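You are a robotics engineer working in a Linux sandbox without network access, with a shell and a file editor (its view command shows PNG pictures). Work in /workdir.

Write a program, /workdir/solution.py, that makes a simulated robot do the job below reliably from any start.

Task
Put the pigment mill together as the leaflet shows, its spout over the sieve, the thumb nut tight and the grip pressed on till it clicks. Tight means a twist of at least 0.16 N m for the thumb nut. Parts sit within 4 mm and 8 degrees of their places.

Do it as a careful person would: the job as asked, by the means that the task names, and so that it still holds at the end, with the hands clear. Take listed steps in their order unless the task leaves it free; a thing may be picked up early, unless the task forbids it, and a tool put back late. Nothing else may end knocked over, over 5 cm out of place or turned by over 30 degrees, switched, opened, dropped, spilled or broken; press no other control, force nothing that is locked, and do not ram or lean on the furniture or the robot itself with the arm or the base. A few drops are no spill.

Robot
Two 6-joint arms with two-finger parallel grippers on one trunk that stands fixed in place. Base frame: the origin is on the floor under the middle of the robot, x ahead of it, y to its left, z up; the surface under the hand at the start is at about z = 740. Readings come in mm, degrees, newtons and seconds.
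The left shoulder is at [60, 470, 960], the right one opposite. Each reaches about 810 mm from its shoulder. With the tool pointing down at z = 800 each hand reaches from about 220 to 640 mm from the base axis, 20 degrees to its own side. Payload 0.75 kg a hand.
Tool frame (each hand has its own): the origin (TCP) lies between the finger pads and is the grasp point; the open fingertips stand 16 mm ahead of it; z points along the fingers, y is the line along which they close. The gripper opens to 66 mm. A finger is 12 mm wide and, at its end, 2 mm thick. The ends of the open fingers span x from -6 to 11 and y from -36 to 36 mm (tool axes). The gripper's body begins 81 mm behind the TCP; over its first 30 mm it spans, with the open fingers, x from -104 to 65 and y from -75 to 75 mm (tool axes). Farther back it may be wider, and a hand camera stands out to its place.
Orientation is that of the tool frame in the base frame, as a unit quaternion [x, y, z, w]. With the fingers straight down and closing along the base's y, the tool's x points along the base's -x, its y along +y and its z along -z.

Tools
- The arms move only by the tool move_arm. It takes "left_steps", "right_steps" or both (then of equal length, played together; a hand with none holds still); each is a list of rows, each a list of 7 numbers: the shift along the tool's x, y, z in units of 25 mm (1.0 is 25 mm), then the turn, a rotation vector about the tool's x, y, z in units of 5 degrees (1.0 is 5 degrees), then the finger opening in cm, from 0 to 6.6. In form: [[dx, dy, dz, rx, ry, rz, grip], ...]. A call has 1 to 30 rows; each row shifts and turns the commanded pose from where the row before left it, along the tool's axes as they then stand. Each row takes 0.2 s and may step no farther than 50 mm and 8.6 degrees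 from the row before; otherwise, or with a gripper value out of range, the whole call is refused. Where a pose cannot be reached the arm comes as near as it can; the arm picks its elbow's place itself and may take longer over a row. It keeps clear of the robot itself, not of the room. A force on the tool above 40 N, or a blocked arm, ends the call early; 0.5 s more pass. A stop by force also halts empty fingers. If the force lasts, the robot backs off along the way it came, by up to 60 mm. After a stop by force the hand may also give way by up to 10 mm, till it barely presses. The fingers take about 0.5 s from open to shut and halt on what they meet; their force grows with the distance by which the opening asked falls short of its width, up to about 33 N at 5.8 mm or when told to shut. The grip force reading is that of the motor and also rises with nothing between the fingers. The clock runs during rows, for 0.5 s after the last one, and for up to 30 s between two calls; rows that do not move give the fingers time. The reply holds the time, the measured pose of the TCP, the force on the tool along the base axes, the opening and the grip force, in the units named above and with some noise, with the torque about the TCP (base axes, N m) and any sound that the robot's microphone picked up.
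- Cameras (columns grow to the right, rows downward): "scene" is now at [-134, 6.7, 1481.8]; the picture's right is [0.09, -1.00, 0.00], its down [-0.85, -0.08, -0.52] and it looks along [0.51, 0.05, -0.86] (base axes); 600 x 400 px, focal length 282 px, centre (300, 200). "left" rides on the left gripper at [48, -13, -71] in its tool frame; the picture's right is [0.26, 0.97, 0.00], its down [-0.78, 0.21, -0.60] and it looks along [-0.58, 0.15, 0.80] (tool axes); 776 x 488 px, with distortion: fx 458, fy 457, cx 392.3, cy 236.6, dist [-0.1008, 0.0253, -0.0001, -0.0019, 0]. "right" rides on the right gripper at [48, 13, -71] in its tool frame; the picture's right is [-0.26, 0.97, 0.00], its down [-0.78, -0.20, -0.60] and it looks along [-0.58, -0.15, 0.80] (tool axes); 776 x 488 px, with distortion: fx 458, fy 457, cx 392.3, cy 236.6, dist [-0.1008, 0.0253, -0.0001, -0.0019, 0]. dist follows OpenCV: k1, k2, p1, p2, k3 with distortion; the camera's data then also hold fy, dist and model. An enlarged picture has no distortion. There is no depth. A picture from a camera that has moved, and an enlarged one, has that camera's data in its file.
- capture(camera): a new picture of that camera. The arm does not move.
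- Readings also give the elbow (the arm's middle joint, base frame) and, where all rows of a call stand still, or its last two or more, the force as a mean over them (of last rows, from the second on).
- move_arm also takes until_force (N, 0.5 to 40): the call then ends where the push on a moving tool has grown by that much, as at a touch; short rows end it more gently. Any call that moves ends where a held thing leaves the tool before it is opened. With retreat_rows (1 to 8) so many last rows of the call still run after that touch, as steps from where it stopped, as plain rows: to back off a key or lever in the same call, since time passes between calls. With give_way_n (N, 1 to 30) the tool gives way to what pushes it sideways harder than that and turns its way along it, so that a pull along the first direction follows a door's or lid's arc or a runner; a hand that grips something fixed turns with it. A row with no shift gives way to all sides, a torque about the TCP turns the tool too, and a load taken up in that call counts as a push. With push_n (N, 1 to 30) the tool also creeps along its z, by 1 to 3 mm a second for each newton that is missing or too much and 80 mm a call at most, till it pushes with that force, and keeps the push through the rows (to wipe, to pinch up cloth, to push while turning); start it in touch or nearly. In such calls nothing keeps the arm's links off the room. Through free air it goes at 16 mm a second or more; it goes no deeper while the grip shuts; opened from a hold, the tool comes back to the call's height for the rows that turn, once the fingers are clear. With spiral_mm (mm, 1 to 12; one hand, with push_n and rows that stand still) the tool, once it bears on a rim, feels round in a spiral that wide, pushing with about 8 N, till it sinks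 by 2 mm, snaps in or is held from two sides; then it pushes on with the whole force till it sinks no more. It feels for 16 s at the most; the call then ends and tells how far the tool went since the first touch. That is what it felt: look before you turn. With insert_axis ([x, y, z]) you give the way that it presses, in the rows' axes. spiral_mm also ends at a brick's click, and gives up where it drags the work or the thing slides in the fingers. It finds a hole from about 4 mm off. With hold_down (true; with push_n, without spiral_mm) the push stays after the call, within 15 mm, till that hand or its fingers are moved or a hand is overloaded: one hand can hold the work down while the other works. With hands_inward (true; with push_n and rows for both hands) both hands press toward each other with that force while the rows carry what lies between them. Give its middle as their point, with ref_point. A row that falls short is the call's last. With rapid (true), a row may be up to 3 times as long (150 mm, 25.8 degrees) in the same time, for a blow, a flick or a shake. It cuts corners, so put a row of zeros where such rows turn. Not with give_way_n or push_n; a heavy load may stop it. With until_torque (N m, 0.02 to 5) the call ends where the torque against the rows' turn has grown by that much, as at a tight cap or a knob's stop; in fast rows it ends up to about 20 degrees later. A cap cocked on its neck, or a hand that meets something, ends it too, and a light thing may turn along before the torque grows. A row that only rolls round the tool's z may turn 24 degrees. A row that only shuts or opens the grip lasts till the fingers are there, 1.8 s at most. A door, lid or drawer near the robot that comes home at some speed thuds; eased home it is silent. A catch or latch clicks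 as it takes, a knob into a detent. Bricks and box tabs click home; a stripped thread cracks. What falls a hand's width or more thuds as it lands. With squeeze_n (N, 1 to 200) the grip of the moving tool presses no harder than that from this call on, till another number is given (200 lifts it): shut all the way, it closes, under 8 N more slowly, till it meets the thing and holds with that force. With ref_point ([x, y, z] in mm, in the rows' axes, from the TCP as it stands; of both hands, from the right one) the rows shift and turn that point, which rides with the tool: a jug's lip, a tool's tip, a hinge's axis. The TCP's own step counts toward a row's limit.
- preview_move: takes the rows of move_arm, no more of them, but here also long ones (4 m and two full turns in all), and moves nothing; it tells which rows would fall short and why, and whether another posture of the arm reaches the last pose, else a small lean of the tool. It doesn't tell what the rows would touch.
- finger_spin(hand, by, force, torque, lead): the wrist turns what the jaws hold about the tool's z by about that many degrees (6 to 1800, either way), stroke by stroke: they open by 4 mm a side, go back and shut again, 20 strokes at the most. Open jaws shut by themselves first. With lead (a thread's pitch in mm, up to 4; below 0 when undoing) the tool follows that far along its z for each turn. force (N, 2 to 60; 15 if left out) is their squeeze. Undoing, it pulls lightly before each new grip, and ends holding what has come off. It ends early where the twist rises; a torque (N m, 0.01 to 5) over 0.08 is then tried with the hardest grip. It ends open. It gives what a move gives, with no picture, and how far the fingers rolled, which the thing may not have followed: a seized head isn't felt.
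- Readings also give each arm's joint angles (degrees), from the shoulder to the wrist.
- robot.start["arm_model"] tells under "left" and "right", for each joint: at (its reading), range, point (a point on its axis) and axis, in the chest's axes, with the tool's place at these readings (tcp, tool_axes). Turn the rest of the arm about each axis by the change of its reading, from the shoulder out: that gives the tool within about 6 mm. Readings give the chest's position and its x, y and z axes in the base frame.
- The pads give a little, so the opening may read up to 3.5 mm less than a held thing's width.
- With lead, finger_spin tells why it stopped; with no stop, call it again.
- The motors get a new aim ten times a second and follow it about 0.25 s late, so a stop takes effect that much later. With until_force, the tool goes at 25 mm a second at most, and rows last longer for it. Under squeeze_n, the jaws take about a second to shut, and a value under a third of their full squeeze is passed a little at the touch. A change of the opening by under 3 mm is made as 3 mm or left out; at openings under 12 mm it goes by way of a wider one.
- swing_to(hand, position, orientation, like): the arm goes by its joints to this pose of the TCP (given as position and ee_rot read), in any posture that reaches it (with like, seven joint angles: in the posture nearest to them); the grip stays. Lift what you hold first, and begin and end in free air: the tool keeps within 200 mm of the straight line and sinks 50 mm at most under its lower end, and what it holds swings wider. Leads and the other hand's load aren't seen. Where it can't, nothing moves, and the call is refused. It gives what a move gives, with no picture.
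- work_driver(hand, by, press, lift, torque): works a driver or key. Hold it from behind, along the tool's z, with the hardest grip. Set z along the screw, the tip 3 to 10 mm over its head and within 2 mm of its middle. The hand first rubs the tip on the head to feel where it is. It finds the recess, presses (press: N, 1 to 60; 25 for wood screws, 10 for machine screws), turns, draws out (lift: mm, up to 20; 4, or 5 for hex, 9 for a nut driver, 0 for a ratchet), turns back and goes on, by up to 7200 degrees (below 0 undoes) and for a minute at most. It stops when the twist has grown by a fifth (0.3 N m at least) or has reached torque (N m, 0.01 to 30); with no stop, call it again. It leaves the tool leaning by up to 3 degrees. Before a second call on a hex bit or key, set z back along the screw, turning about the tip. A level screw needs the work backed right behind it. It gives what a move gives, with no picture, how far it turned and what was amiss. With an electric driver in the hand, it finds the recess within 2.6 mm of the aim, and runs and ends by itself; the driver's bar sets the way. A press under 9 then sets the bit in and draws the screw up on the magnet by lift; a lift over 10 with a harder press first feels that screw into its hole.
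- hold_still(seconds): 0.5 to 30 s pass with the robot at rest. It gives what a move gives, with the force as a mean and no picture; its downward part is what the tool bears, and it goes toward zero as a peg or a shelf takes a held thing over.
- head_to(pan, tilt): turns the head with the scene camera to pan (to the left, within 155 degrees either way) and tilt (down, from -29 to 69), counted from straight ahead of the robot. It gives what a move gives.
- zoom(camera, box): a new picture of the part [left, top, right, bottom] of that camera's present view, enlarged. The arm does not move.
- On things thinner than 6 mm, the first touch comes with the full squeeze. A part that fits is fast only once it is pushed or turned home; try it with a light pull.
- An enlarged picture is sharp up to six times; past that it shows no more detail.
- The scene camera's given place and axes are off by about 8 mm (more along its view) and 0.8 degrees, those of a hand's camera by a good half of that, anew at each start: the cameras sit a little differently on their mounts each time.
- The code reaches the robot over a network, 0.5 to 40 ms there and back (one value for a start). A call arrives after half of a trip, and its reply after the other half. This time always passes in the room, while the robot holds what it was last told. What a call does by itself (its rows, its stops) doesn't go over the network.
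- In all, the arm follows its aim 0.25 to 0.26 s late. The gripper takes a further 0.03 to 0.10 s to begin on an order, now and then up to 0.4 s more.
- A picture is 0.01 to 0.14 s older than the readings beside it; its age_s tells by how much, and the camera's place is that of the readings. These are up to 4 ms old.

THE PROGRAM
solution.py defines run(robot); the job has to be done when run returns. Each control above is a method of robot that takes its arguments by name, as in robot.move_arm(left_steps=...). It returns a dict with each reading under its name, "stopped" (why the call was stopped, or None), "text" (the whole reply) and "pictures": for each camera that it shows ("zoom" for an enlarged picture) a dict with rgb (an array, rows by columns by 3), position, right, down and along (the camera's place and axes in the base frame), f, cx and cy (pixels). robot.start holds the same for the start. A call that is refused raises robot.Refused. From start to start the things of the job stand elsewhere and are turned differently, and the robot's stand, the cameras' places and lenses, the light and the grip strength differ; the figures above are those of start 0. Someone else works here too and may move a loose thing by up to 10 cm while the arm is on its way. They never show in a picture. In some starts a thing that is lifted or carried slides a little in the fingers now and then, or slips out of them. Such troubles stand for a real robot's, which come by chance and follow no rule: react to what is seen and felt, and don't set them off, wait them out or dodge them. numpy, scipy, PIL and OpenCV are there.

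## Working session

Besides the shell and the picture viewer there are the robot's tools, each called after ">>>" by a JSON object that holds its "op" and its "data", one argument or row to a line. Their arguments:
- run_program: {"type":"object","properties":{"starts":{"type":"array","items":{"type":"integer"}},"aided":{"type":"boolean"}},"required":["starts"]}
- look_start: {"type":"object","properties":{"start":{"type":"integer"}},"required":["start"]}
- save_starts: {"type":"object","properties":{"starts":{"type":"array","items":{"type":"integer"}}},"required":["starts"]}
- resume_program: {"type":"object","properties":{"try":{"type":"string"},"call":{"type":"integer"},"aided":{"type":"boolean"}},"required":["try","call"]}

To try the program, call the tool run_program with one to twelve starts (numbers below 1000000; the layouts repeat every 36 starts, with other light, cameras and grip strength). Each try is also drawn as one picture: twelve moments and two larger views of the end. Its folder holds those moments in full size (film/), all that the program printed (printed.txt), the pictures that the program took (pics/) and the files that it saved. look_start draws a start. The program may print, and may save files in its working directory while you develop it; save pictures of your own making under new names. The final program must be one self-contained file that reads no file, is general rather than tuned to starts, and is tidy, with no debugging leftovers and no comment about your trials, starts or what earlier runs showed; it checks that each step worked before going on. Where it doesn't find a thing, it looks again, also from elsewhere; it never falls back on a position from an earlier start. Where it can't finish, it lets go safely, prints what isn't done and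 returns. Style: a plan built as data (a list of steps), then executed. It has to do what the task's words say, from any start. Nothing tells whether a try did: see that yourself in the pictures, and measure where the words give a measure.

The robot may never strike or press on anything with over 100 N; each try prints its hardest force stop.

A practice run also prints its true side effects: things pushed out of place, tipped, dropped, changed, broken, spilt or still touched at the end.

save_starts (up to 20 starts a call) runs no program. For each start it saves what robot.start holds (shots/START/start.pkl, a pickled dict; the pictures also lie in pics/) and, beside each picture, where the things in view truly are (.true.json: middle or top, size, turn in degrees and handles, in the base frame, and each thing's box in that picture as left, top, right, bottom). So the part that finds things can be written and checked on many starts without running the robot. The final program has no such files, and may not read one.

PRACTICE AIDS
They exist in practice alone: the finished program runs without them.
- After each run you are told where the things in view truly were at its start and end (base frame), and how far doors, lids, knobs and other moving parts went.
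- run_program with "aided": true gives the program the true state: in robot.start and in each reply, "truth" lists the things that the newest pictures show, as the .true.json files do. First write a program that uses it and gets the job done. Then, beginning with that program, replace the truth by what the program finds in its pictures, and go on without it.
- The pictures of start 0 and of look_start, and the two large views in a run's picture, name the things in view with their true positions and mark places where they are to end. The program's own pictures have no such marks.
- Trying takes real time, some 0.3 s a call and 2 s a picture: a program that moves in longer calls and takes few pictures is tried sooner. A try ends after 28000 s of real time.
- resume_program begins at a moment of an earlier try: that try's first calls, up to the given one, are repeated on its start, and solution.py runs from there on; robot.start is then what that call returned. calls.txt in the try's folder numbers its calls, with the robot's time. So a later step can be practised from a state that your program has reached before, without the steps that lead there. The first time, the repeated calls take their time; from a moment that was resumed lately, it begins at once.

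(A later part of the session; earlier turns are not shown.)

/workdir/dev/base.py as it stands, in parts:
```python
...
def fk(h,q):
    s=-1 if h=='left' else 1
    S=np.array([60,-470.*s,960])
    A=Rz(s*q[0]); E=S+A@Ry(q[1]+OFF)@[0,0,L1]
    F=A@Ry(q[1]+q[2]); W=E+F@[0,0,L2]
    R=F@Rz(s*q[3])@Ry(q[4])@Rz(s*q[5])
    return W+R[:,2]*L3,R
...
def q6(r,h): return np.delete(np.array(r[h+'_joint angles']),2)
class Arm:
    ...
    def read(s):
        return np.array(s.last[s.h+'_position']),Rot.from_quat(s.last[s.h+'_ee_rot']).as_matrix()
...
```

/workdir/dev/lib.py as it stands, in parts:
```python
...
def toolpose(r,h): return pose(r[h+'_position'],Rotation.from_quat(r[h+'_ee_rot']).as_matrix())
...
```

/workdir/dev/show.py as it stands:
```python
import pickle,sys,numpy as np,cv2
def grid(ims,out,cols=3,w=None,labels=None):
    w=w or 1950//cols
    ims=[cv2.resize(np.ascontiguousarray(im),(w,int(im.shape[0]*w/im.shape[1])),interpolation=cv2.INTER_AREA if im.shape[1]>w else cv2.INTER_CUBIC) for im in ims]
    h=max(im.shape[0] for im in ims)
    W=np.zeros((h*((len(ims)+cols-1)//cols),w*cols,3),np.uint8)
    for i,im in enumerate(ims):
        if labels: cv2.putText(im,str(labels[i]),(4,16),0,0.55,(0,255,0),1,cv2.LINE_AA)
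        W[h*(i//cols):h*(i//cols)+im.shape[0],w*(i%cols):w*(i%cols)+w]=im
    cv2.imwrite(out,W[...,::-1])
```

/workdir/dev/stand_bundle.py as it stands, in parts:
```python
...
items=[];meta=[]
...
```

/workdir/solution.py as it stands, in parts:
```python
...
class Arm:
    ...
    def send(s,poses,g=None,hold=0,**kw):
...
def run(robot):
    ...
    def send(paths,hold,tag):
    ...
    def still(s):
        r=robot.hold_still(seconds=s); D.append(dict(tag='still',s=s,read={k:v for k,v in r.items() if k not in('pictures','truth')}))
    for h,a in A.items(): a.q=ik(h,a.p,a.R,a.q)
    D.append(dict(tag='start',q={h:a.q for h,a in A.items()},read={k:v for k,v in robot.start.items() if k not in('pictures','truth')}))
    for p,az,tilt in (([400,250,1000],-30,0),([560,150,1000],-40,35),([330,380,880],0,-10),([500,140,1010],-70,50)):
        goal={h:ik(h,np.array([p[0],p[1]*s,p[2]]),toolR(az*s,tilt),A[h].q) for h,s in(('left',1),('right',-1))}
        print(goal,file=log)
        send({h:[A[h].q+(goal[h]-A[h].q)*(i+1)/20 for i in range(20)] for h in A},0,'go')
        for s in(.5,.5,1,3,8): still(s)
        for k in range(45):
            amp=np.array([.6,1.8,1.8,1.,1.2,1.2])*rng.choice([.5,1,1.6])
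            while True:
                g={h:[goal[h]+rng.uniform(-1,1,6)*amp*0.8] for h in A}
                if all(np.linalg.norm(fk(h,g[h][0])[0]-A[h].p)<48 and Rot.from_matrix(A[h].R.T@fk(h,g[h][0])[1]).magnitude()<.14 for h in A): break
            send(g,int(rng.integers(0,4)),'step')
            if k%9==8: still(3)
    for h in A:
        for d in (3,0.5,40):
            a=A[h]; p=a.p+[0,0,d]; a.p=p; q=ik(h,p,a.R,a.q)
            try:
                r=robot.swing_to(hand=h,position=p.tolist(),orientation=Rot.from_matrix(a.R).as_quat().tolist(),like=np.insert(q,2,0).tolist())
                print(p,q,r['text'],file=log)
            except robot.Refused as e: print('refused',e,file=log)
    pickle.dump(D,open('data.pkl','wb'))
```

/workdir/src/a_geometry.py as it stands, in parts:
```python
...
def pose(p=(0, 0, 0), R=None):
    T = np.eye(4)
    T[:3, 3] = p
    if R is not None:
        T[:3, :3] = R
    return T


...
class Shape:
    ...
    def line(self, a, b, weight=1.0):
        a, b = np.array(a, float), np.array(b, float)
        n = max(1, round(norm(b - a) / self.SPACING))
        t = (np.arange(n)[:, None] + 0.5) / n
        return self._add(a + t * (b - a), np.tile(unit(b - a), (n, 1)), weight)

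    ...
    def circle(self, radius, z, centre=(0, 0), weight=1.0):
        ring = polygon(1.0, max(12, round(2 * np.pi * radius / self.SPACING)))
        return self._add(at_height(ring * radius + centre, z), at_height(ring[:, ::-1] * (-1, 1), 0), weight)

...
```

View /workdir/m.png

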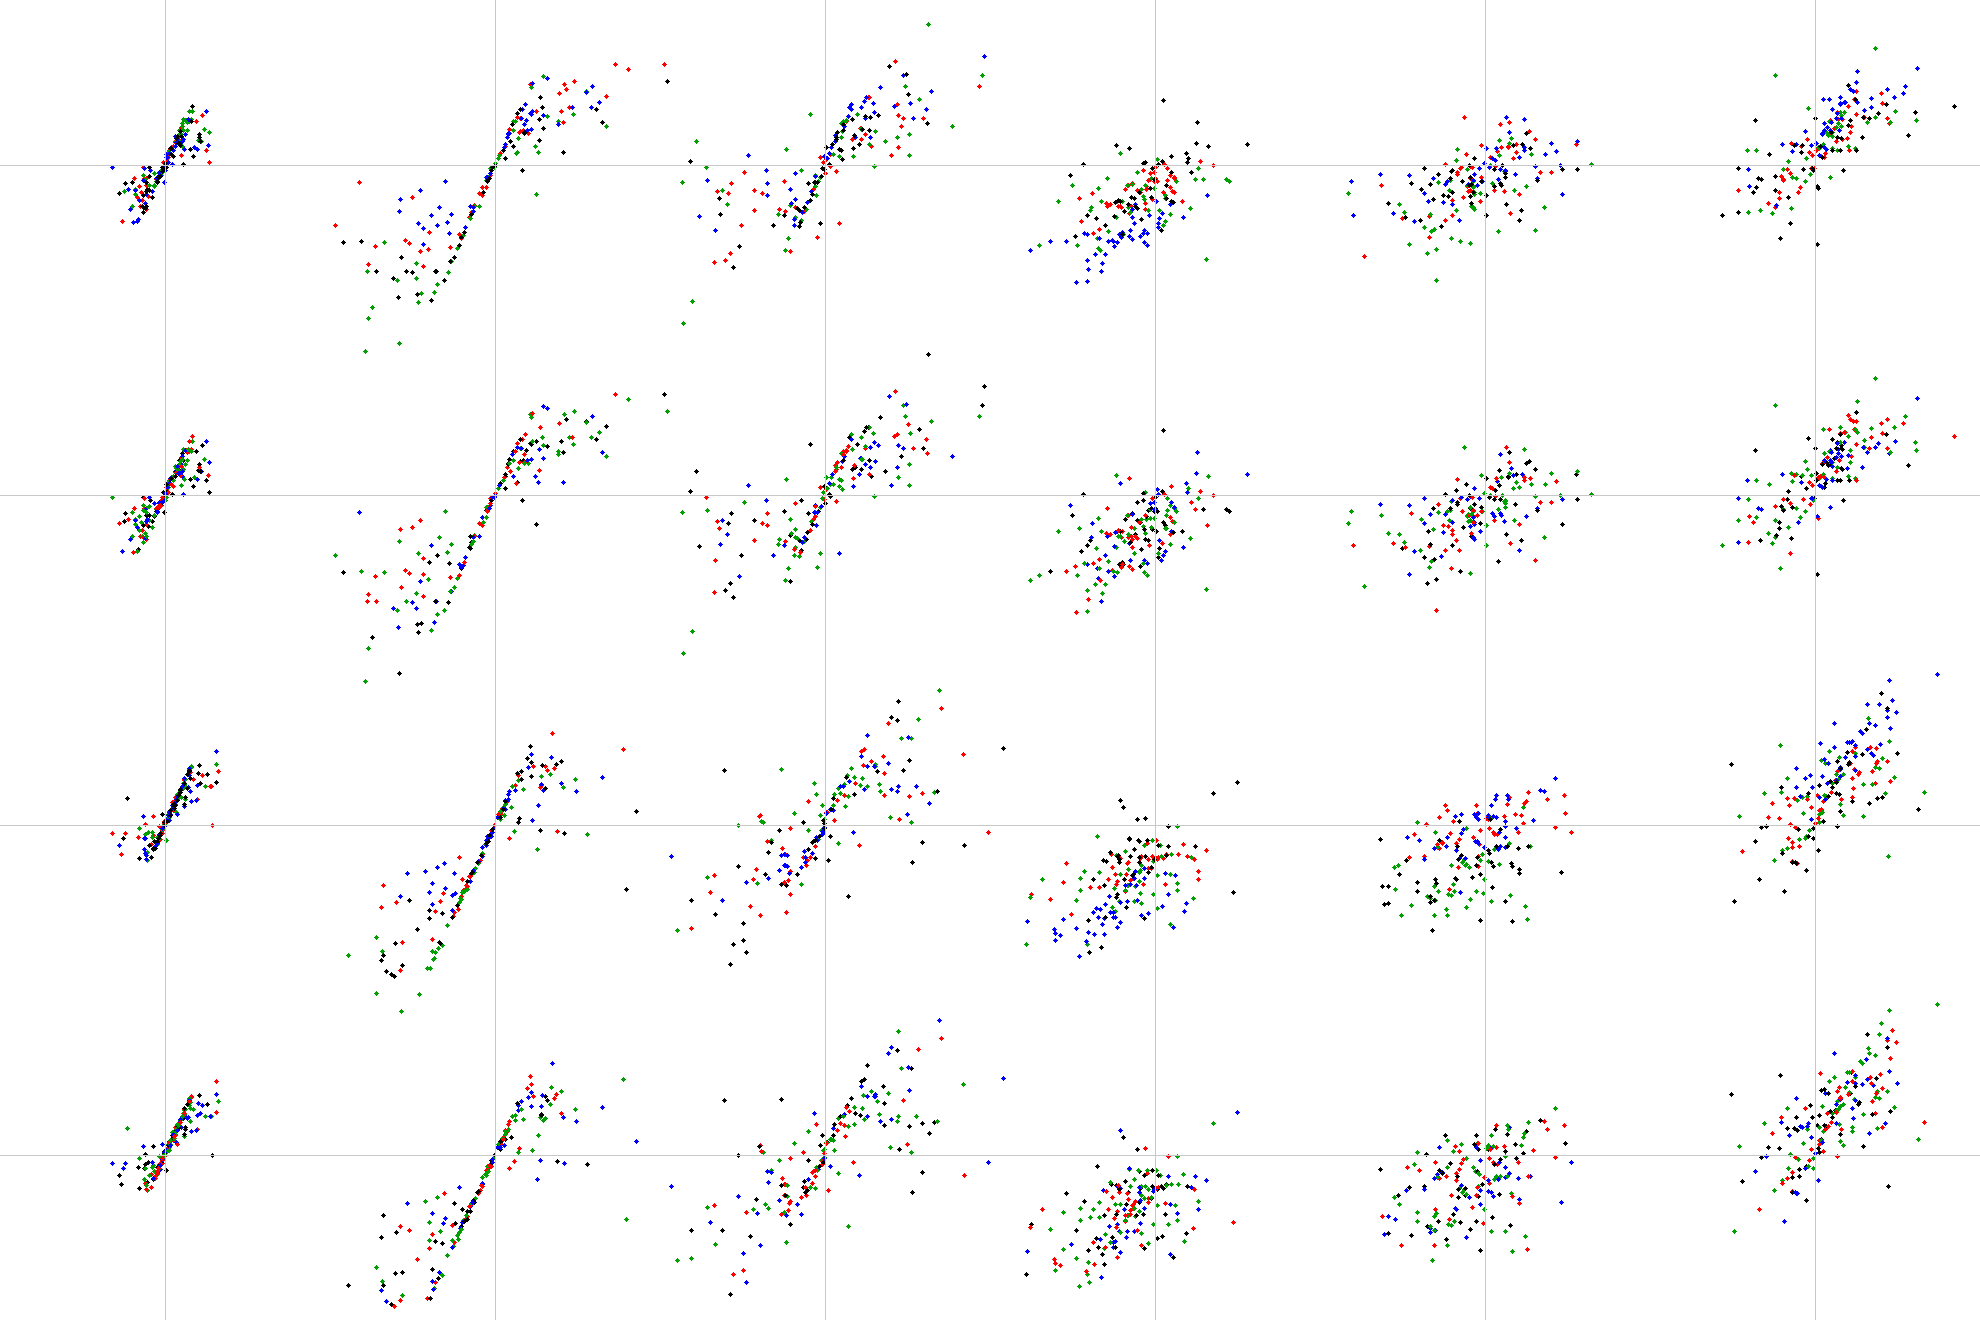

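```bash
cd /workdir && cat > dev/dyn.py <<'EOF'
exec(open('/workdir/dev/lib.py').read())
D=pickle.load(open('runs/007_start13/data.pkl','rb'))
def qread(r,h):
    q=base.q6(r,h); T=toolpose(r,h)
    def res(x): return np.r_[(x-q)/.04,gap(pose(*base.fk(h,x)),T)/[.07,.07,.07,.04,.04,.04]]
    o=least_squares(res,q); return o.x,o.fun
def jac(h,q):
    T=pose(*base.fk(h,q)); return np.array([gap(T,pose(*base.fk(h,q+1e-3*d)))*1e3 for d in np.eye(6)]).T
im=np.full((4*330,6*330,3),255,np.uint8); out={}
for hi,h in enumerate(('left','right')):
    qc=D[0]['q'][h]; post=-1; q0=None; rows=[]
    for d in D[1:]:
        qc0=qc
        if 'paths' in d: qc=d['paths'][h][-1]
        if d['tag']=='go': post+=1
        r=d['read']; q,f=qread(r,h); J=jac(h,q); J[:3]*=180/np.pi/1000
        tau=-J.T@np.r_[r.get(h+'_mean force',r[h+'_force']),r[h+'_ft_torque']]
        if d['tag']=='step':
            rows.append((post,d['hold'],qc0,q0,qc,q,tau))
            for j in range(6):
                col=[(255,0,0),(0,160,0),(0,0,255),(0,0,0)]; k=[30,25,40,200,200,700][j]
                cv2.circle(im,(int(j*330+165+(qc-q)[j]*90),int(hi*660+165-tau[j]*k)),2,col[post],-1)
                cv2.circle(im,(int(j*330+165+(q-q0)[j]*60),int(hi*660+330+165-tau[j]*k)),2,col[post],-1)
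        q0=q
    out[h]=rows
    L=np.array([r[4]-r[5] for r in rows]); T=np.array([r[6] for r in rows]); P=np.eye(4)[[r[0] for r in rows]]
    for j in range(6):
        A=np.c_[L[:,j],P]; x=np.linalg.lstsq(A,T[:,j],rcond=None)[0]; print(h,j,x,'res deg',((A@x-T[:,j])/x[0]).std().round(3))
for j in range(6):
    cv2.line(im,(j*330+165,0),(j*330+165,1320),(200,200,200))
    for r in range(4): cv2.line(im,(0,r*330+165),(1980,r*330+165),(200,200,200))
cv2.imwrite('m.png',im[...,::-1]); pickle.dump(out,open('dev/dyn.pkl','wb'))
EOF
python3 dev/dyn.py
```

```text
left 0 [ 0.48 -0.04  0.03  0.01  0.1 ] res deg 0.714
left 1 [ 0.97 -0.09  0.19 -0.19  0.1 ] res deg 0.722
left 2 [ 2.09  0.25  0.04 -0.4   0.14] res deg 0.497
left 3 [0.22 0.04 0.1  0.15 0.02] res deg 0.737
left 4 [0.39 0.21 0.22 0.08 0.2 ] res deg 2.095
left 5 [ 0.14 -0.03 -0.01 -0.05 -0.01] res deg 0.422
right 0 [ 0.47 -0.07 -0.02 -0.05 -0.07] res deg 0.712
right 1 [ 0.87 -0.09  0.28 -0.1  -0.08] res deg 0.798
right 2 [ 2.02 -0.03 -0.4  -0.06  0.03] res deg 0.562
right 3 [0.25 0.1  0.14 0.2  0.15] res deg 0.693
right 4 [0.54 0.09 0.3  0.09 0.2 ] res deg 1.595
right 5 [ 0.1  -0.04 -0.02 -0.06 -0.01] res deg 0.569
```

View /workdir/m.png

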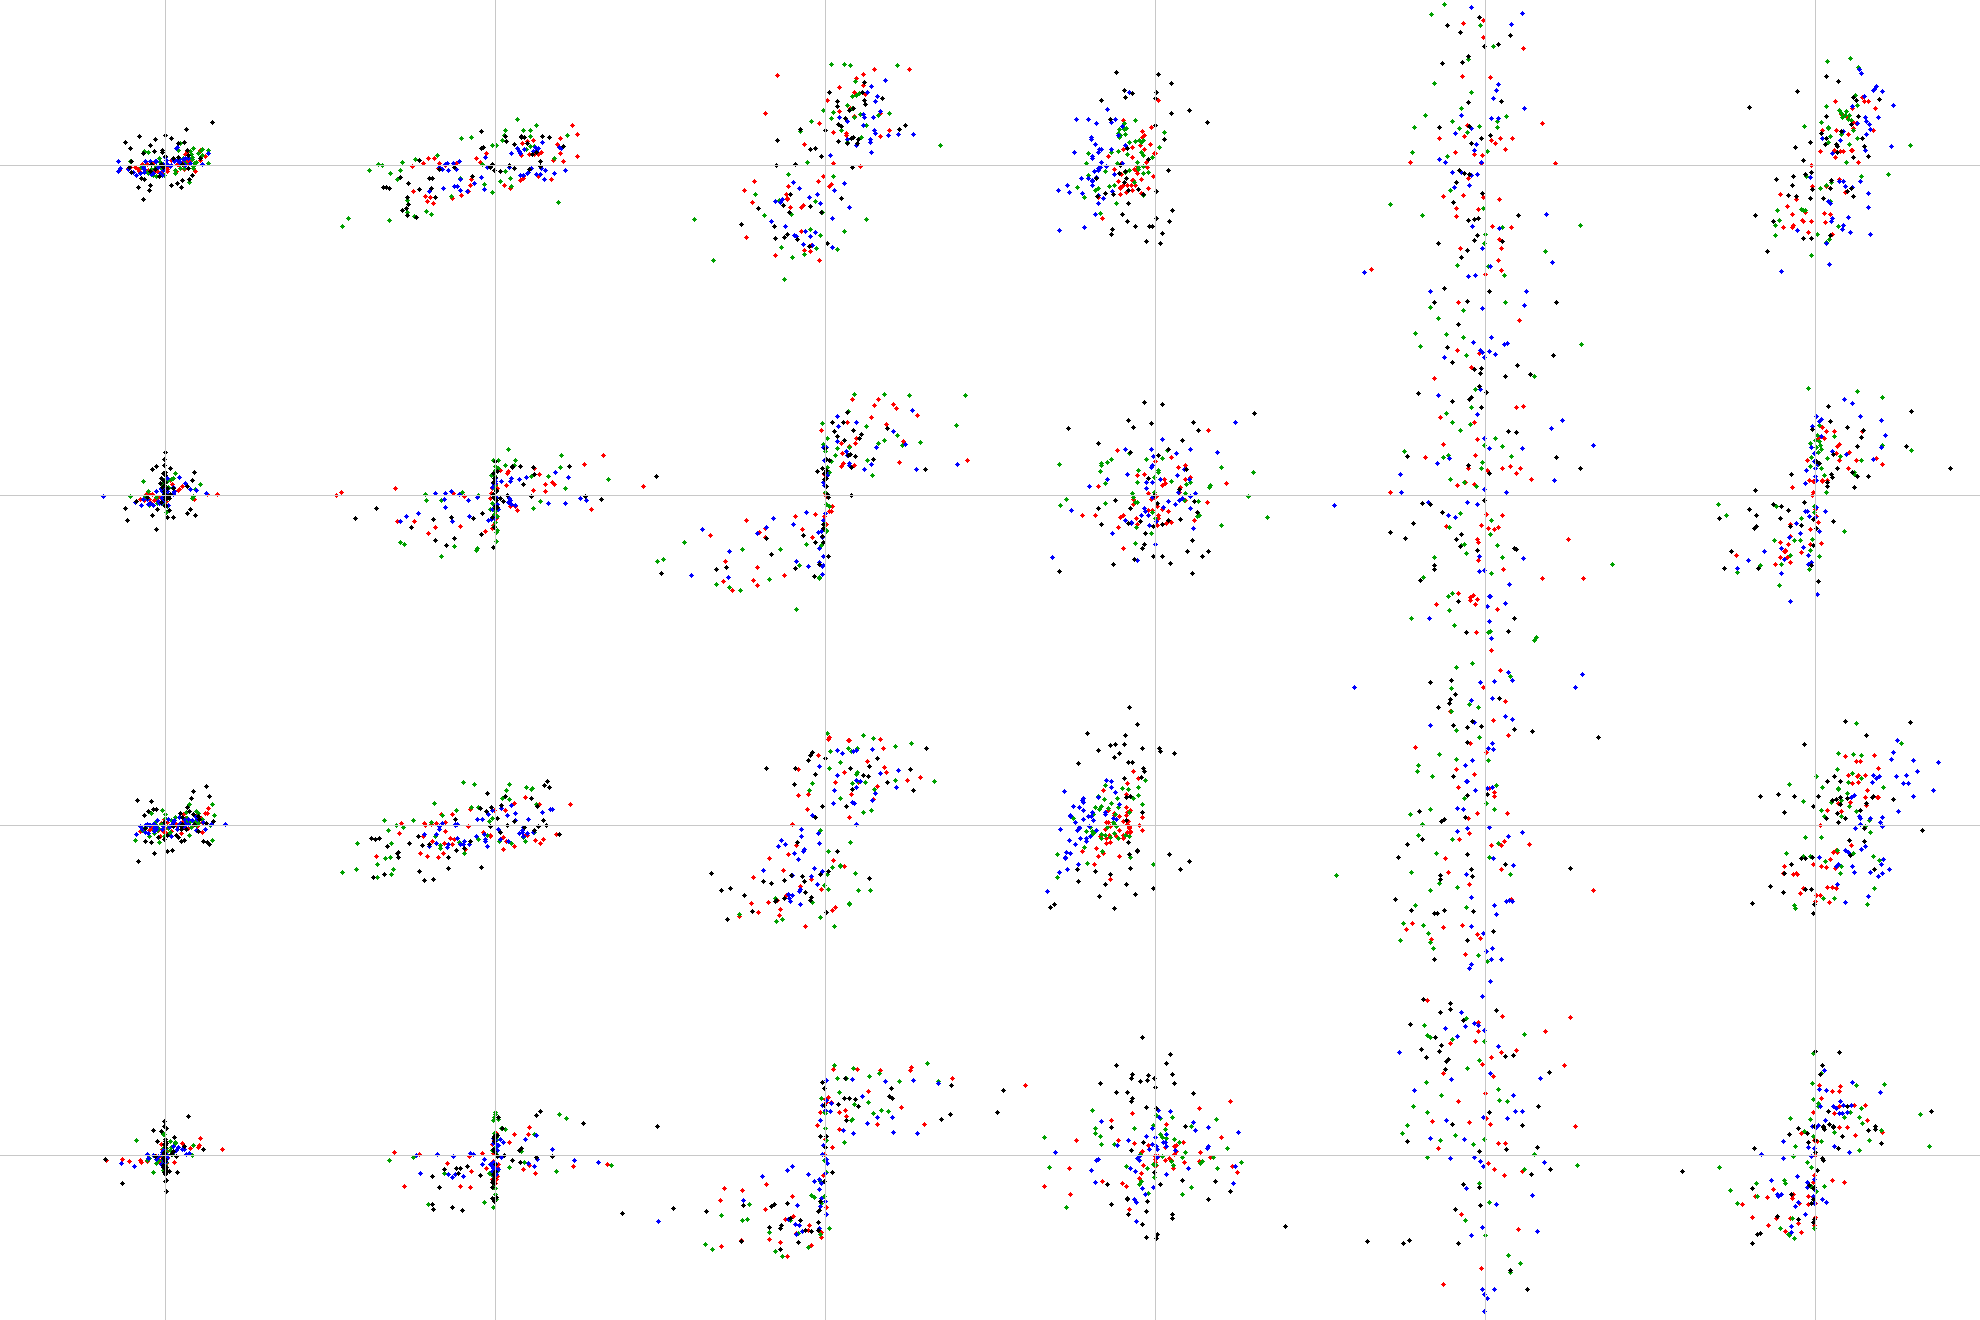

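```bash
cd /workdir && python3 - <<'EOF'
s=open('solution.py').read()
a=s.index("        for s in(.5,.5,1,3,8)"); b=s.index("    for h in A:\n        for d in (3,0.5,40)")
s=s[:a]+"""        amp=np.array([.7,1.8,1.5,1.,1.,1.]); u0=0
        for u in np.r_[np.linspace(0,1,8)[1:],np.linspace(1,-1,15)[1:],np.linspace(-1,1,15)[1:],[-1,1,-1,.6,-.6,1,-.8,0]]:
            n=1 if abs(u-u0)<.2 else 6
            w=(1-np.cos(np.pi*np.arange(1,n+1)/n))/2
            send({h:[goal[h]+amp*(u0+(u-u0)*x)*([1,1,1,1,1,1] if h=='left' else [1,1,-1,1,-1,-1]) for x in w] for h in A},0,'step'); u0=u
    pickle.dump(D,open('data.pkl','wb'))
"""
s=s.replace("amp*(u0+(u-u0)*x)*([1,1,1,1,1,1] if h=='left' else [1,1,-1,1,-1,-1])","amp*(u0+(u-u0)*x)*np.array([1,1,1,1,1,1] if h=='left' else [1,1,-1,1,-1,-1])")
open('solution.py','w').write(s)
EOF
```

```text
(no output)
```

>>> {"op": "run_program", "data": {
  "starts": [13]
}}

```text
start 13: the program ran to its end; ended at 177 s after 176 calls; force stops 0; side effects: none; picture: runs/008_start13/film.png
truly, at the start (base frame, mm): china cup middle [318.0, -202.0, 769.0], turned -153.0 degrees; brass sieve middle [307.0, 10.0, 762.0], turned -121.0 degrees; copper pan middle [507.0, 254.0, 763.0], turned 105.0 degrees; grey bed stone middle [388.0, 370.0, 768.0], turned 5.0 degrees; red runner stone middle [357.0, 230.0, 769.0], turned 116.0 degrees; crank arm middle [539.0, -253.0, 780.0], turned -90.0 degrees; brass collar middle [344.0, 145.0, 759.0], turned -165.0 degrees; thumb nut middle [314.0, -86.0, 760.0], turned 107.0 degrees; wooden grip middle [442.0, -378.0, 765.0], turned -107.0 degrees; mill stand middle [474.0, 0.0, 835.0], turned -90.0 degrees; mill work board middle [444.0, 5.0, 751.0], turned -90.0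 degrees; mill leaflet middle [736.0, -15.0, 873.0], turned -84.0 degrees; blue work t-shirt middle [482.0, 552.0, 784.0], its own corners (two of the hem, then the upper outer ends) [[576.0, 560.0, 744.0], [472.0, 533.0, 742.0], [563.0, 681.0, 752.0], [551.0, 493.0, 741.0]], the middle of its top edge [372.0, 584.0, 744.0], 12% lying open
truly, at the end (base frame, mm): china cup middle [318.0, -202.0, 769.0], turned -153.0 degrees; brass sieve middle [307.0, 10.0, 762.0], turned -121.0 degrees; copper pan middle [507.0, 254.0, 763.0], turned 105.0 degrees; grey bed stone middle [388.0, 370.0, 768.0], turned 5.0 degrees; red runner stone middle [357.0, 230.0, 769.0], turned 116.0 degrees; crank arm middle [539.0, -253.0, 780.0], turned -90.0 degrees; brass collar middle [344.0, 145.0, 759.0], turned -165.0 degrees; thumb nut middle [314.0, -86.0, 760.0], turned 107.0 degrees; wooden grip middle [442.0, -378.0, 765.0], turned -107.0 degrees; mill stand middle [474.0, 0.0, 835.0], turned -90.0 degrees; mill work board middle [444.0, 5.0, 751.0], turned -90.0 degrees; mill leaflet middle [736.0, -15.0, 873.0], turned -84.0 degrees
```

```bash
cd /workdir && cat > dev/dyn.py <<'EOF'
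exec(open('/workdir/dev/lib.py').read())
D=pickle.load(open(sorted(glob.glob('runs/008*/data.pkl'))[0],'rb'))
def qread(r,h):
    q=base.q6(r,h); T=toolpose(r,h)
    def res(x): return np.r_[(x-q)/.04,gap(pose(*base.fk(h,x)),T)/[.07,.07,.07,.04,.04,.04]]
    o=least_squares(res,q); return o.x,o.fun
im=np.full((2*500,6*330,3),255,np.uint8); out={}
for hi,h in enumerate(('left','right')):
    qc=D[0]['q'][h]; post=-1; q0=None; rows=[]; last={}
    for d in D[1:]:
        if 'paths' in d: qc=d['paths'][h][-1]
        if d['tag']=='go': post+=1; g=qc; last={}
        r=d['read']; q,f=qread(r,h)
        for j in range(6):
            col=[(255,0,0),(0,160,0),(0,0,255),(0,0,0)]
            p=(int(j*330+165+(qc-g)[j]*[200,85,100,150,150,150][j]),int(hi*500+250-(qc-q)[j]*170))
            if len(d['paths'][h])==1:
                cv2.circle(im,p,2,col[post],-1)
                if j in last: cv2.line(im,last[j],p,col[post],1,cv2.LINE_AA)
            else: cv2.circle(im,p,5,col[post],1)
            last[j]=p
for j in range(6):
    cv2.line(im,(j*330+165,0),(j*330+165,1320),(200,200,200))
    for r in range(2):
        for k in(-1,-.5,0,.5,1): cv2.line(im,(0,int(r*500+250+k*170)),(1980,int(r*500+250+k*170)),(200,200,200))
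cv2.imwrite('m.png',im[...,::-1])
EOF
python3 dev/dyn.py
```

```text
(no output)
```

View /workdir/m.png

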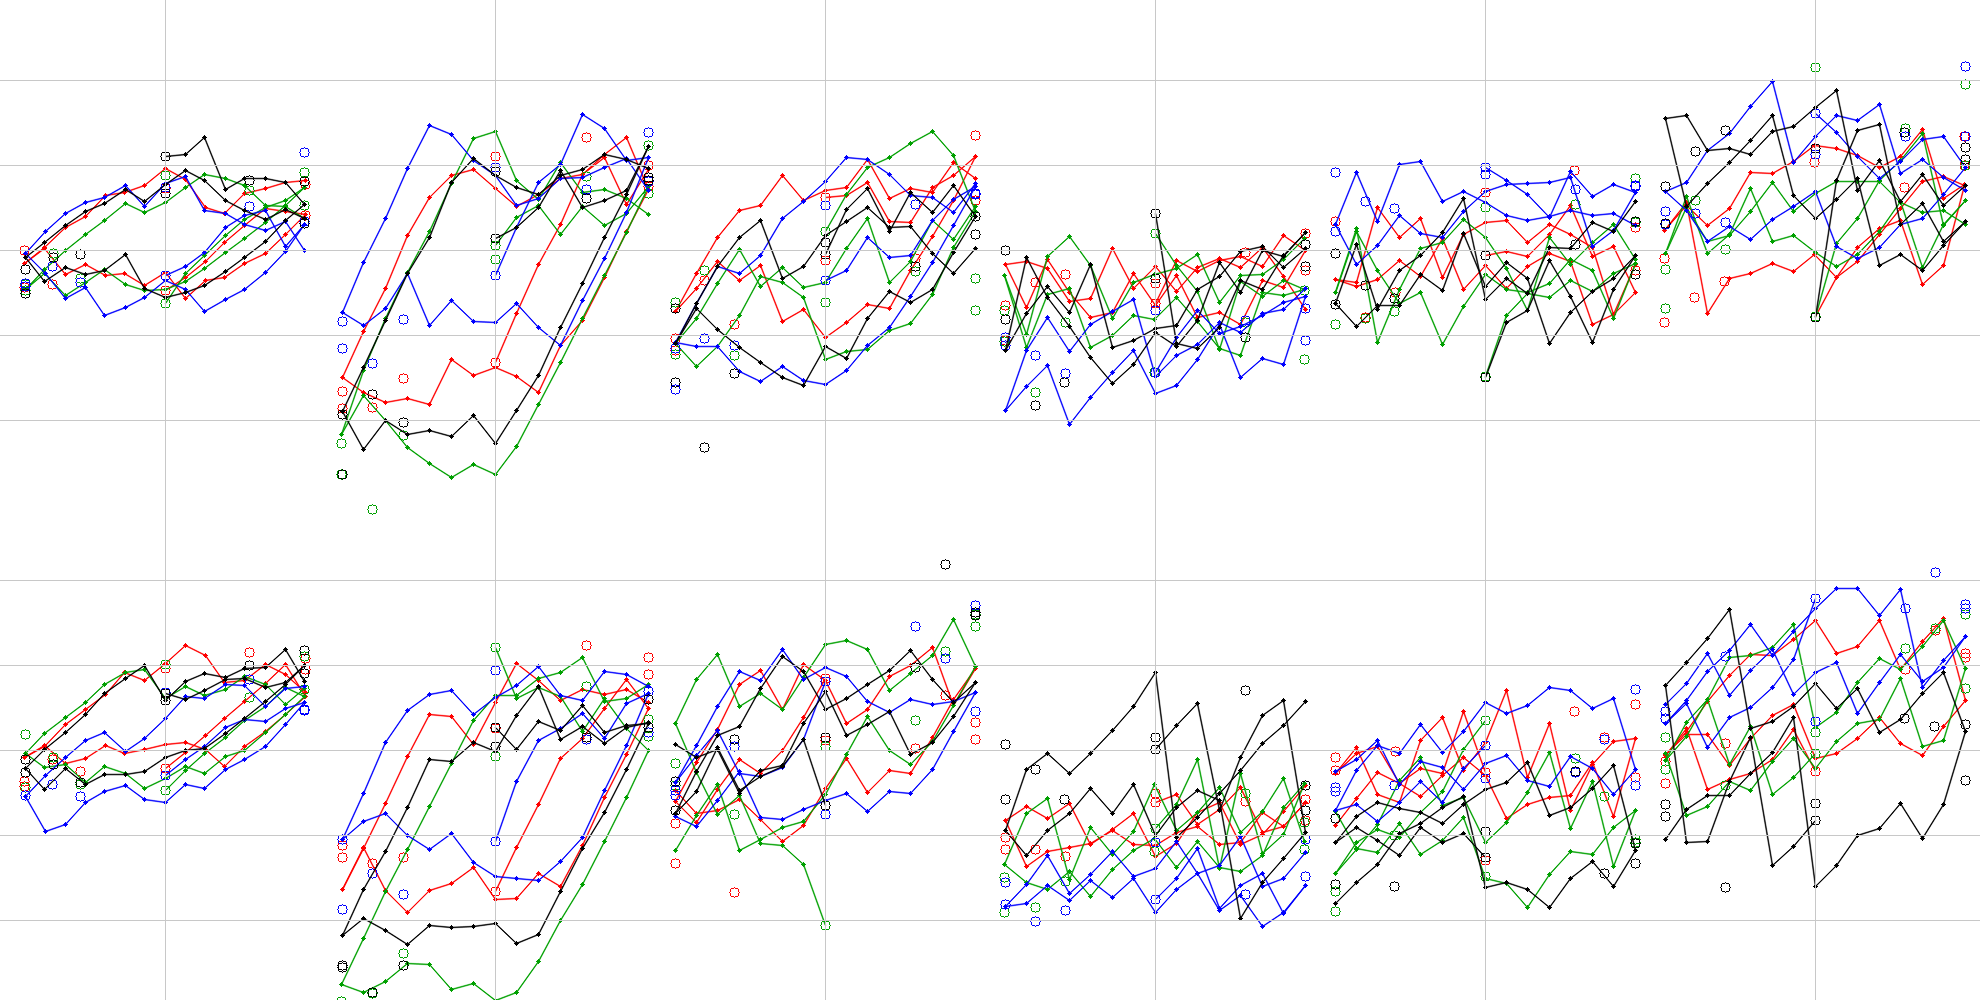

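```bash
cd /workdir && cat > dev/dyn2.py <<'EOF'
exec(open('/workdir/dev/lib.py').read())
D=pickle.load(open(sorted(glob.glob('runs/008*/data.pkl'))[0],'rb'))
h='left'; t0=0
for d in D[1:45]:
    qc=d['paths'][h][-1]; r=d['read']
    print(len(d['paths'][h]),round(r['t']-t0,1),qc-base.q6(r,h),gap(toolpose(r,h),pose(*base.fk(h,qc))),r['chest position']); t0=r['t']
EOF
python3 dev/dyn2.py
```

```text
20 4.6 [-0.29 -0.64  0.3  -0.3  -0.07 -0.39] [ 0.1  3.2  3.1  0.1 -0.5 -0.2] [-0.2, 0.0, 960.1]
1 0.8 [-0.19 -0.38  0.32 -0.06 -0.02 -0.15] [-0.6   1.97  0.98  0.04 -0.07 -0.03] [-0.2, 0.0, 960.1]
1 0.7 [-0.09 -0.12  0.43 -0.11 -0.08 -0.01] [-0.82  1.67 -1.41  0.31  0.27 -0.07] [-0.2, 0.0, 960.1]
1 0.7 [ 0.01  0.13  0.15 -0.07  0.06  0.13] [-0.86  0.47 -1.88  0.27  0.33 -0.01] [-0.2, 0.0, 960.1]
1 0.8 [ 0.11  0.39  0.16 -0.03  0.21  0.28] [-1.61 -0.   -3.83  0.58  0.78  0.06] [-0.2, 0.0, 960.1]
1 0.7 [ 0.21  0.55  0.38 -0.09 -0.05  0.42] [-1.78 -0.46 -5.76  0.63  0.71  0.12] [-0.2, 0.0, 960.1]
1 0.7 [ 0.21  0.6   0.39  0.06 -0.01  0.46] [-2.47 -0.6  -6.76  0.55  1.02  0.2 ] [-0.2, 0.0, 960.1]
1 0.8 [ 0.21  0.36  0.5   0.   -0.27  0.41] [-2.08 -0.33 -5.25  0.37  0.53  0.15] [-0.2, 0.0, 960.1]
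1 0.7 [ 0.11  0.1   0.29 -0.14 -0.41 -0.04] [ 0.13  0.1  -2.26  0.24 -0.08 -0.28] [-0.2, 0.0, 960.1]
1 0.8 [ 0.01 -0.15  0.08 -0.19 -0.45 -0.18] [ 1.32  0.04  0.64 -0.18 -0.5  -0.23] [-0.2, 0.0, 960.1]
1 0.8 [-0.09 -0.41 -0.14 -0.43 -0.09  0.18] [ 1.59  1.4   3.47  0.06 -0.74  0.17] [-0.2, 0.0, 960.1]
1 0.7 [-0.19 -0.57 -0.35 -0.37 -0.04  0.13] [ 2.44  1.27  5.62 -0.19 -0.97  0.21] [-0.2, 0.0, 960.1]
1 0.7 [-0.19 -0.82 -0.37 -0.41 -0.18 -0.01] [ 2.48  1.47  7.49 -0.32 -1.22  0.15] [-0.2, 0.0, 960.1]
1 0.7 [-0.29 -0.78 -0.38 -0.16 -0.22 -0.15] [ 3.3   0.87  7.38 -0.62 -1.2   0.08] [-0.2, 0.0, 960.1]
1 0.7 [-0.09 -0.64 -0.5  -0.3  -0.07  0.01] [ 2.9   0.6   7.5  -0.47 -1.3   0.02] [-0.2, 0.0, 960.1]
1 0.8 [-0.19 -0.7  -0.31 -0.14 -0.21 -0.14] [ 2.58  0.64  7.04 -0.61 -1.2   0.06] [-0.2, 0.0, 960.1]
1 0.7 [-0.09 -0.65 -0.42 -0.39  0.05 -0.08] [ 2.14  1.3   6.8  -0.26 -0.99  0.  ] [-0.2, 0.0, 960.1]
1 0.7 [-0.09 -0.91 -0.14 -0.43 -0.19 -0.12] [ 1.49  1.98  6.97 -0.35 -1.15 -0.06] [-0.2, 0.0, 960.1]
1 0.7 [-0.09 -0.87 -0.15 -0.27 -0.14 -0.17] [ 1.01  1.07  7.27 -0.34 -0.97 -0.12] [-0.2, 0.0, 960.1]
1 0.7 [-0.19 -0.92 -0.07 -0.01 -0.18 -0.31] [ 0.71  0.98  6.8  -0.5  -0.98 -0.3 ] [-0.2, 0.0, 960.1]
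1 0.9 [ 0.01 -0.88 -0.18 -0.36 -0.22  0.25] [ 1.39  0.41  7.34 -0.38 -1.19  0.26] [-0.2, 0.0, 960.1]
1 0.8 [-0.09 -0.74 -0.4  -0.1  -0.17  0.11] [ 1.56  0.05  7.4  -0.65 -1.18  0.19] [-0.2, 0.0, 960.1]
1 0.7 [ 0.01 -0.48 -0.18 -0.06 -0.22  0.25] [ 0.69 -0.29  4.24 -0.37 -0.72  0.25] [-0.2, 0.0, 960.1]
1 0.8 [ 0.11 -0.22  0.03 -0.11  0.22  0.19] [-1.49  0.28  1.2   0.12  0.04 -0.04] [-0.2, 0.0, 960.1]
1 0.7 [ 0.21  0.03  0.25 -0.27  0.06  0.33] [-1.09  0.27 -1.83  0.46  0.24 -0.09] [-0.2, 0.0, 960.1]
1 0.7 [ 0.31  0.29  0.26 -0.33  0.21  0.48] [-1.91 -0.32 -3.63  0.57  0.51  0.08] [-0.2, 0.0, 960.1]
1 0.8 [ 0.31  0.45  0.48  0.01 -0.15  0.42] [-2.06 -1.6  -5.4   0.41  0.61  0.14] [-0.2, 0.0, 960.1]
1 0.7 [ 0.41  0.5   0.29 -0.24  0.09  0.56] [-2.02 -0.96 -4.86  0.58  0.62  0.07] [-0.2, 0.0, 960.1]
1 0.7 [ 0.51  0.36  0.3  -0.1   0.13  0.61] [-3.2  -1.6  -4.4   0.54  0.69  0.13] [-0.2, 0.0, 960.1]
1 0.7 [ 0.41  0.22  0.42 -0.26  0.18  0.55] [-2.8  -0.73 -3.72  0.69  0.58  0.19] [-0.2, 0.0, 960.1]
1 0.7 [ 0.31  0.28  0.53 -0.11  0.02  0.59] [-2.62  0.07 -5.01  0.57  0.79  0.26] [-0.2, 0.0, 960.1]
1 0.9 [ 0.21  0.43  0.35 -0.07  0.16  0.53] [-2.06 -0.23 -4.48  0.5   0.75  0.21] [-0.2, 0.0, 960.1]
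1 0.7 [ 0.31  0.49  0.36 -0.13  0.11  0.58] [-2.51 -0.7  -4.93  0.55  0.67  0.17] [-0.2, 0.0, 960.1]
1 0.7 [0.31 0.55 0.38 0.01 0.05 0.72] [-2.48 -1.46 -5.46  0.52  0.73  0.35] [-0.2, 0.0, 960.1]
1 0.7 [ 0.41  0.3   0.49 -0.14 -0.41  0.36] [-1.97 -1.3  -4.46  0.33  0.25 -0.17] [-0.2, 0.0, 960.1]
1 0.9 [ 0.41  0.46  0.4  -0.3  -0.17  0.41] [-2.08 -0.53 -5.35  0.84  0.53 -0.11] [-0.2, 0.0, 960.1]
6 1.7 [-0.19 -0.94 -0.5  -0.3  -0.07 -0.39] [ 2.56  1.65  9.6  -0.44 -1.35 -0.28] [-0.2, 0.0, 960.1]
6 1.8 [0.41 0.46 0.3  0.1  0.13 0.71] [-2.98 -1.63 -4.85  0.47  0.86  0.27] [-0.2, 0.0, 960.1]
6 1.7 [ 0.01 -0.84 -0.6  -0.5   0.13  0.01] [ 1.86  1.05  9.2  -0.2  -1.3  -0.16] [-0.2, 0.0, 960.1]
6 1.7 [ 0.23  0.64 -0.1   0.    0.43  0.41] [-1.86 -0.85 -4.3   0.62  0.9   0.07] [-0.2, 0.0, 960.1]
6 1.7 [-0.21 -0.72 -0.4  -0.2  -0.27 -0.19] [ 2.73  0.45  7.78 -0.67 -1.25 -0.  ] [-0.2, 0.0, 960.1]
6 1.8 [ 0.21  0.36  0.6  -0.1  -0.17  0.51] [-2.68  0.57 -5.95  0.66  0.69  0.26] [-0.2, 0.0, 960.1]
6 1.7 [-0.15 -0.88 -0.2  -0.2  -0.47 -0.29] [ 2.16  1.14  7.72 -0.63 -1.34 -0.09] [-0.2, 0.0, 960.1]
6 1.7 [ 0.31  0.56 -0.1  -0.2   0.33  0.51] [-1.5  -1.3  -3.6   0.62  0.55  0.13] [-0.2, 0.0, 960.1]
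```

```bash
cd /workdir
sed -n '/def make/,/items=\[\]/p' dev/stand_bundle.py; cat dev/show.py; ls runs/005_start15 runs/005_start15/pics | head -30; python3 -c "
import pickle;print(pickle.load(open('dev/mount.pkl','rb')))
s=pickle.load(open('shots/3/start.pkl','rb'));print([k for k in s]);print({k:v for k,v in s['pictures']['scene'].items() if k!='rgb'}); print(s['arm_model']['left'])"
```

```text
def make(P):
    s=Shape()
    s.prism(rectangle(-P['px'],P['px'],P['py0'],P['py1']),0,P['pe'],top=0.4,foot=0.4,sides=0)
    c=(P['rx'],P['ry'])
    s.lathe([(P['ro'],P['ph']),(P['ro'],P['rh'])],[1,1],centre=c,hollow=bore(polygon(P['ri'],20)+c,0,30)).circle(P['ri'],P['rh'],c).circle(P['ri'],P['ph'],c)
    s.lathe([(P['cr'],P['ph']),(P['colr'],P['ch']),(P['colr'],P['f0']),(P['fr'],P['f0']),(P['fr'],P['f1'])],[.5,1,0,1,1])
    s.prism(square(P['sq']),P['f1'],P['s1'])
    s.solid(np.vstack([at_height(square(P['sq']),P['s1']),at_height(square(P['sq2']),P['s2'])])).loop(at_height(square(P['sq2']),P['s2']),.5)
    s.lathe([(P['sr'],P['s2']),(P['sr'],P['t0']),(P['tr'],P['t1'])],[0,0,1])
    for sx in(1,-1):
        for y,sy in((P['by0'],-1),(P['by1'],1)):
            x=sx*P['bx'];w=P['bw']
            L=np.array([(x+sx*w,y+sy*w),(x-sx*P['bl'],y+sy*w),(x-sx*P['bl'],y),(x,y),(x,y-sy*P['bm']),(x+sx*w,y-sy*P['bm'])])
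            s.loop(at_height(L,P['bh'])).loop(at_height(L,0),.5)
            s.block(np.array([L[0],L[1],L[2],(x+sx*w,y)]),0,P['bh']).block(np.array([L[3],L[4],L[5],(x+sx*w,y)]),0,P['bh'])
    return s
items=[];meta=[]
import pickle,sys,numpy as np,cv2
def grid(ims,out,cols=3,w=None,labels=None):
    w=w or 1950//cols
    ims=[cv2.resize(np.ascontiguousarray(im),(w,int(im.shape[0]*w/im.shape[1])),interpolation=cv2.INTER_AREA if im.shape[1]>w else cv2.INTER_CUBIC) for im in ims]
    h=max(im.shape[0] for im in ims)
    W=np.zeros((h*((len(ims)+cols-1)//cols),w*cols,3),np.uint8)
    for i,im in enumerate(ims):
        if labels: cv2.putText(im,str(labels[i]),(4,16),0,0.55,(0,255,0),1,cv2.LINE_AA)
        W[h*(i//cols):h*(i//cols)+im.shape[0],w*(i%cols):w*(i%cols)+w]=im
    cv2.imwrite(out,W[...,::-1])
runs/005_start15:
calls.txt
data.pkl
film
film.png
log.txt
pics
printed.txt
solution.py

runs/005_start15/pics:
000_left.json
000_left.png
000_right.json
000_right.png
000_scene.json
000_scene.png
004_scene.json
004_scene.png
005_zoom.json
005_zoom.png
006_zoom.json
006_zoom.png
007_zoom.json
007_zoom.png
008_zoom.json
008_zoom.png
009_zoom.json
009_zoom.png
010_zoom.json
{'left': array([[ 2.56320789e-01, -7.75678970e-01, -5.76733725e-01,
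         4.80795400e+01],
       [ 9.66591762e-01,  2.05781194e-01,  1.52821683e-01,
        -1.27340974e+01],
       [ 1.40388767e-04, -5.96637441e-01,  8.02510899e-01,
        -7.12607317e+01],
       [ 0.00000000e+00,  0.00000000e+00,  0.00000000e+00,
         1.00000000e+00]]), 'right': array([[-2.56256676e-01, -7.75686948e-01, -5.76751484e-01,
         4.81290996e+01],
       [ 9.66608634e-01, -2.05958842e-01, -1.52475256e-01,
         1.26595376e+01],
       [-5.14002008e-04, -5.96565767e-01,  8.02564030e-01,
        -7.22144366e+01],
       [ 0.00000000e+00,  0.00000000e+00,  0.00000000e+00,
         1.00000000e+00]])}
['stopped', 'text', 't', 'left_position', 'left_ee_rot', 'left_force', 'left_ft_torque', 'left_width', 'left_grasp_force', 'left_joint angles', 'left_elbow', 'right_position', 'right_ee_rot', 'right_force', 'right_ft_torque', 'right_width', 'right_grasp_force', 'right_joint angles', 'right_elbow', 'chest position', 'chest axes', 'head pan, tilt', 'pictures', 'arm_model']
{'position': array([-118.4,    3.5, 1501.6]), 'right': array([ 0.0399, -0.9992,  0.    ]), 'down': array([-0.7069, -0.0282, -0.7067]), 'along': array([ 0.7061,  0.0282, -0.7075]), 'f': 225.9, 'cx': 300.0, 'cy': 200.0, 'age_s': 0.025}
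{'at': [4.97, -6.58, 0.0, 109.21, 0.0, 78.55, 4.92], 'range': [[-175.0, 175.0], [-104.0, 70.0], [0.0, 0.0], [2.0, 178.0], [-175.0, 175.0], [-105.0, 126.0], [-175.0, 175.0]], 'point': [[60.0, 470.0, -48.0], [60.0, 470.0, 0.0], [60.0, 470.0, 0.0], [84.7, 467.9, 304.8], [279.1, 450.9, 261.1], [376.3, 442.5, 239.3], [374.2, 442.7, 134.6]], 'axis': [[0.0, 0.0, -1.0], [0.0867, 0.9962, 0.0], [0.0, 0.0, 0.0], [0.0867, 0.9962, 0.0], [-0.9722, 0.0846, 0.2185], [0.0867, 0.9962, 0.0], [0.0204, -0.0018, 0.9998]], 'slides': [False, False, False, False, False, False, False], 'tcp': [372.3, 442.8, 39.6], 'tool_axes': [[-0.9998, 0.0001, 0.0196], [0.0002, 1.0, 0.0018], [-0.0196, 0.0018, -0.9998]]}
```

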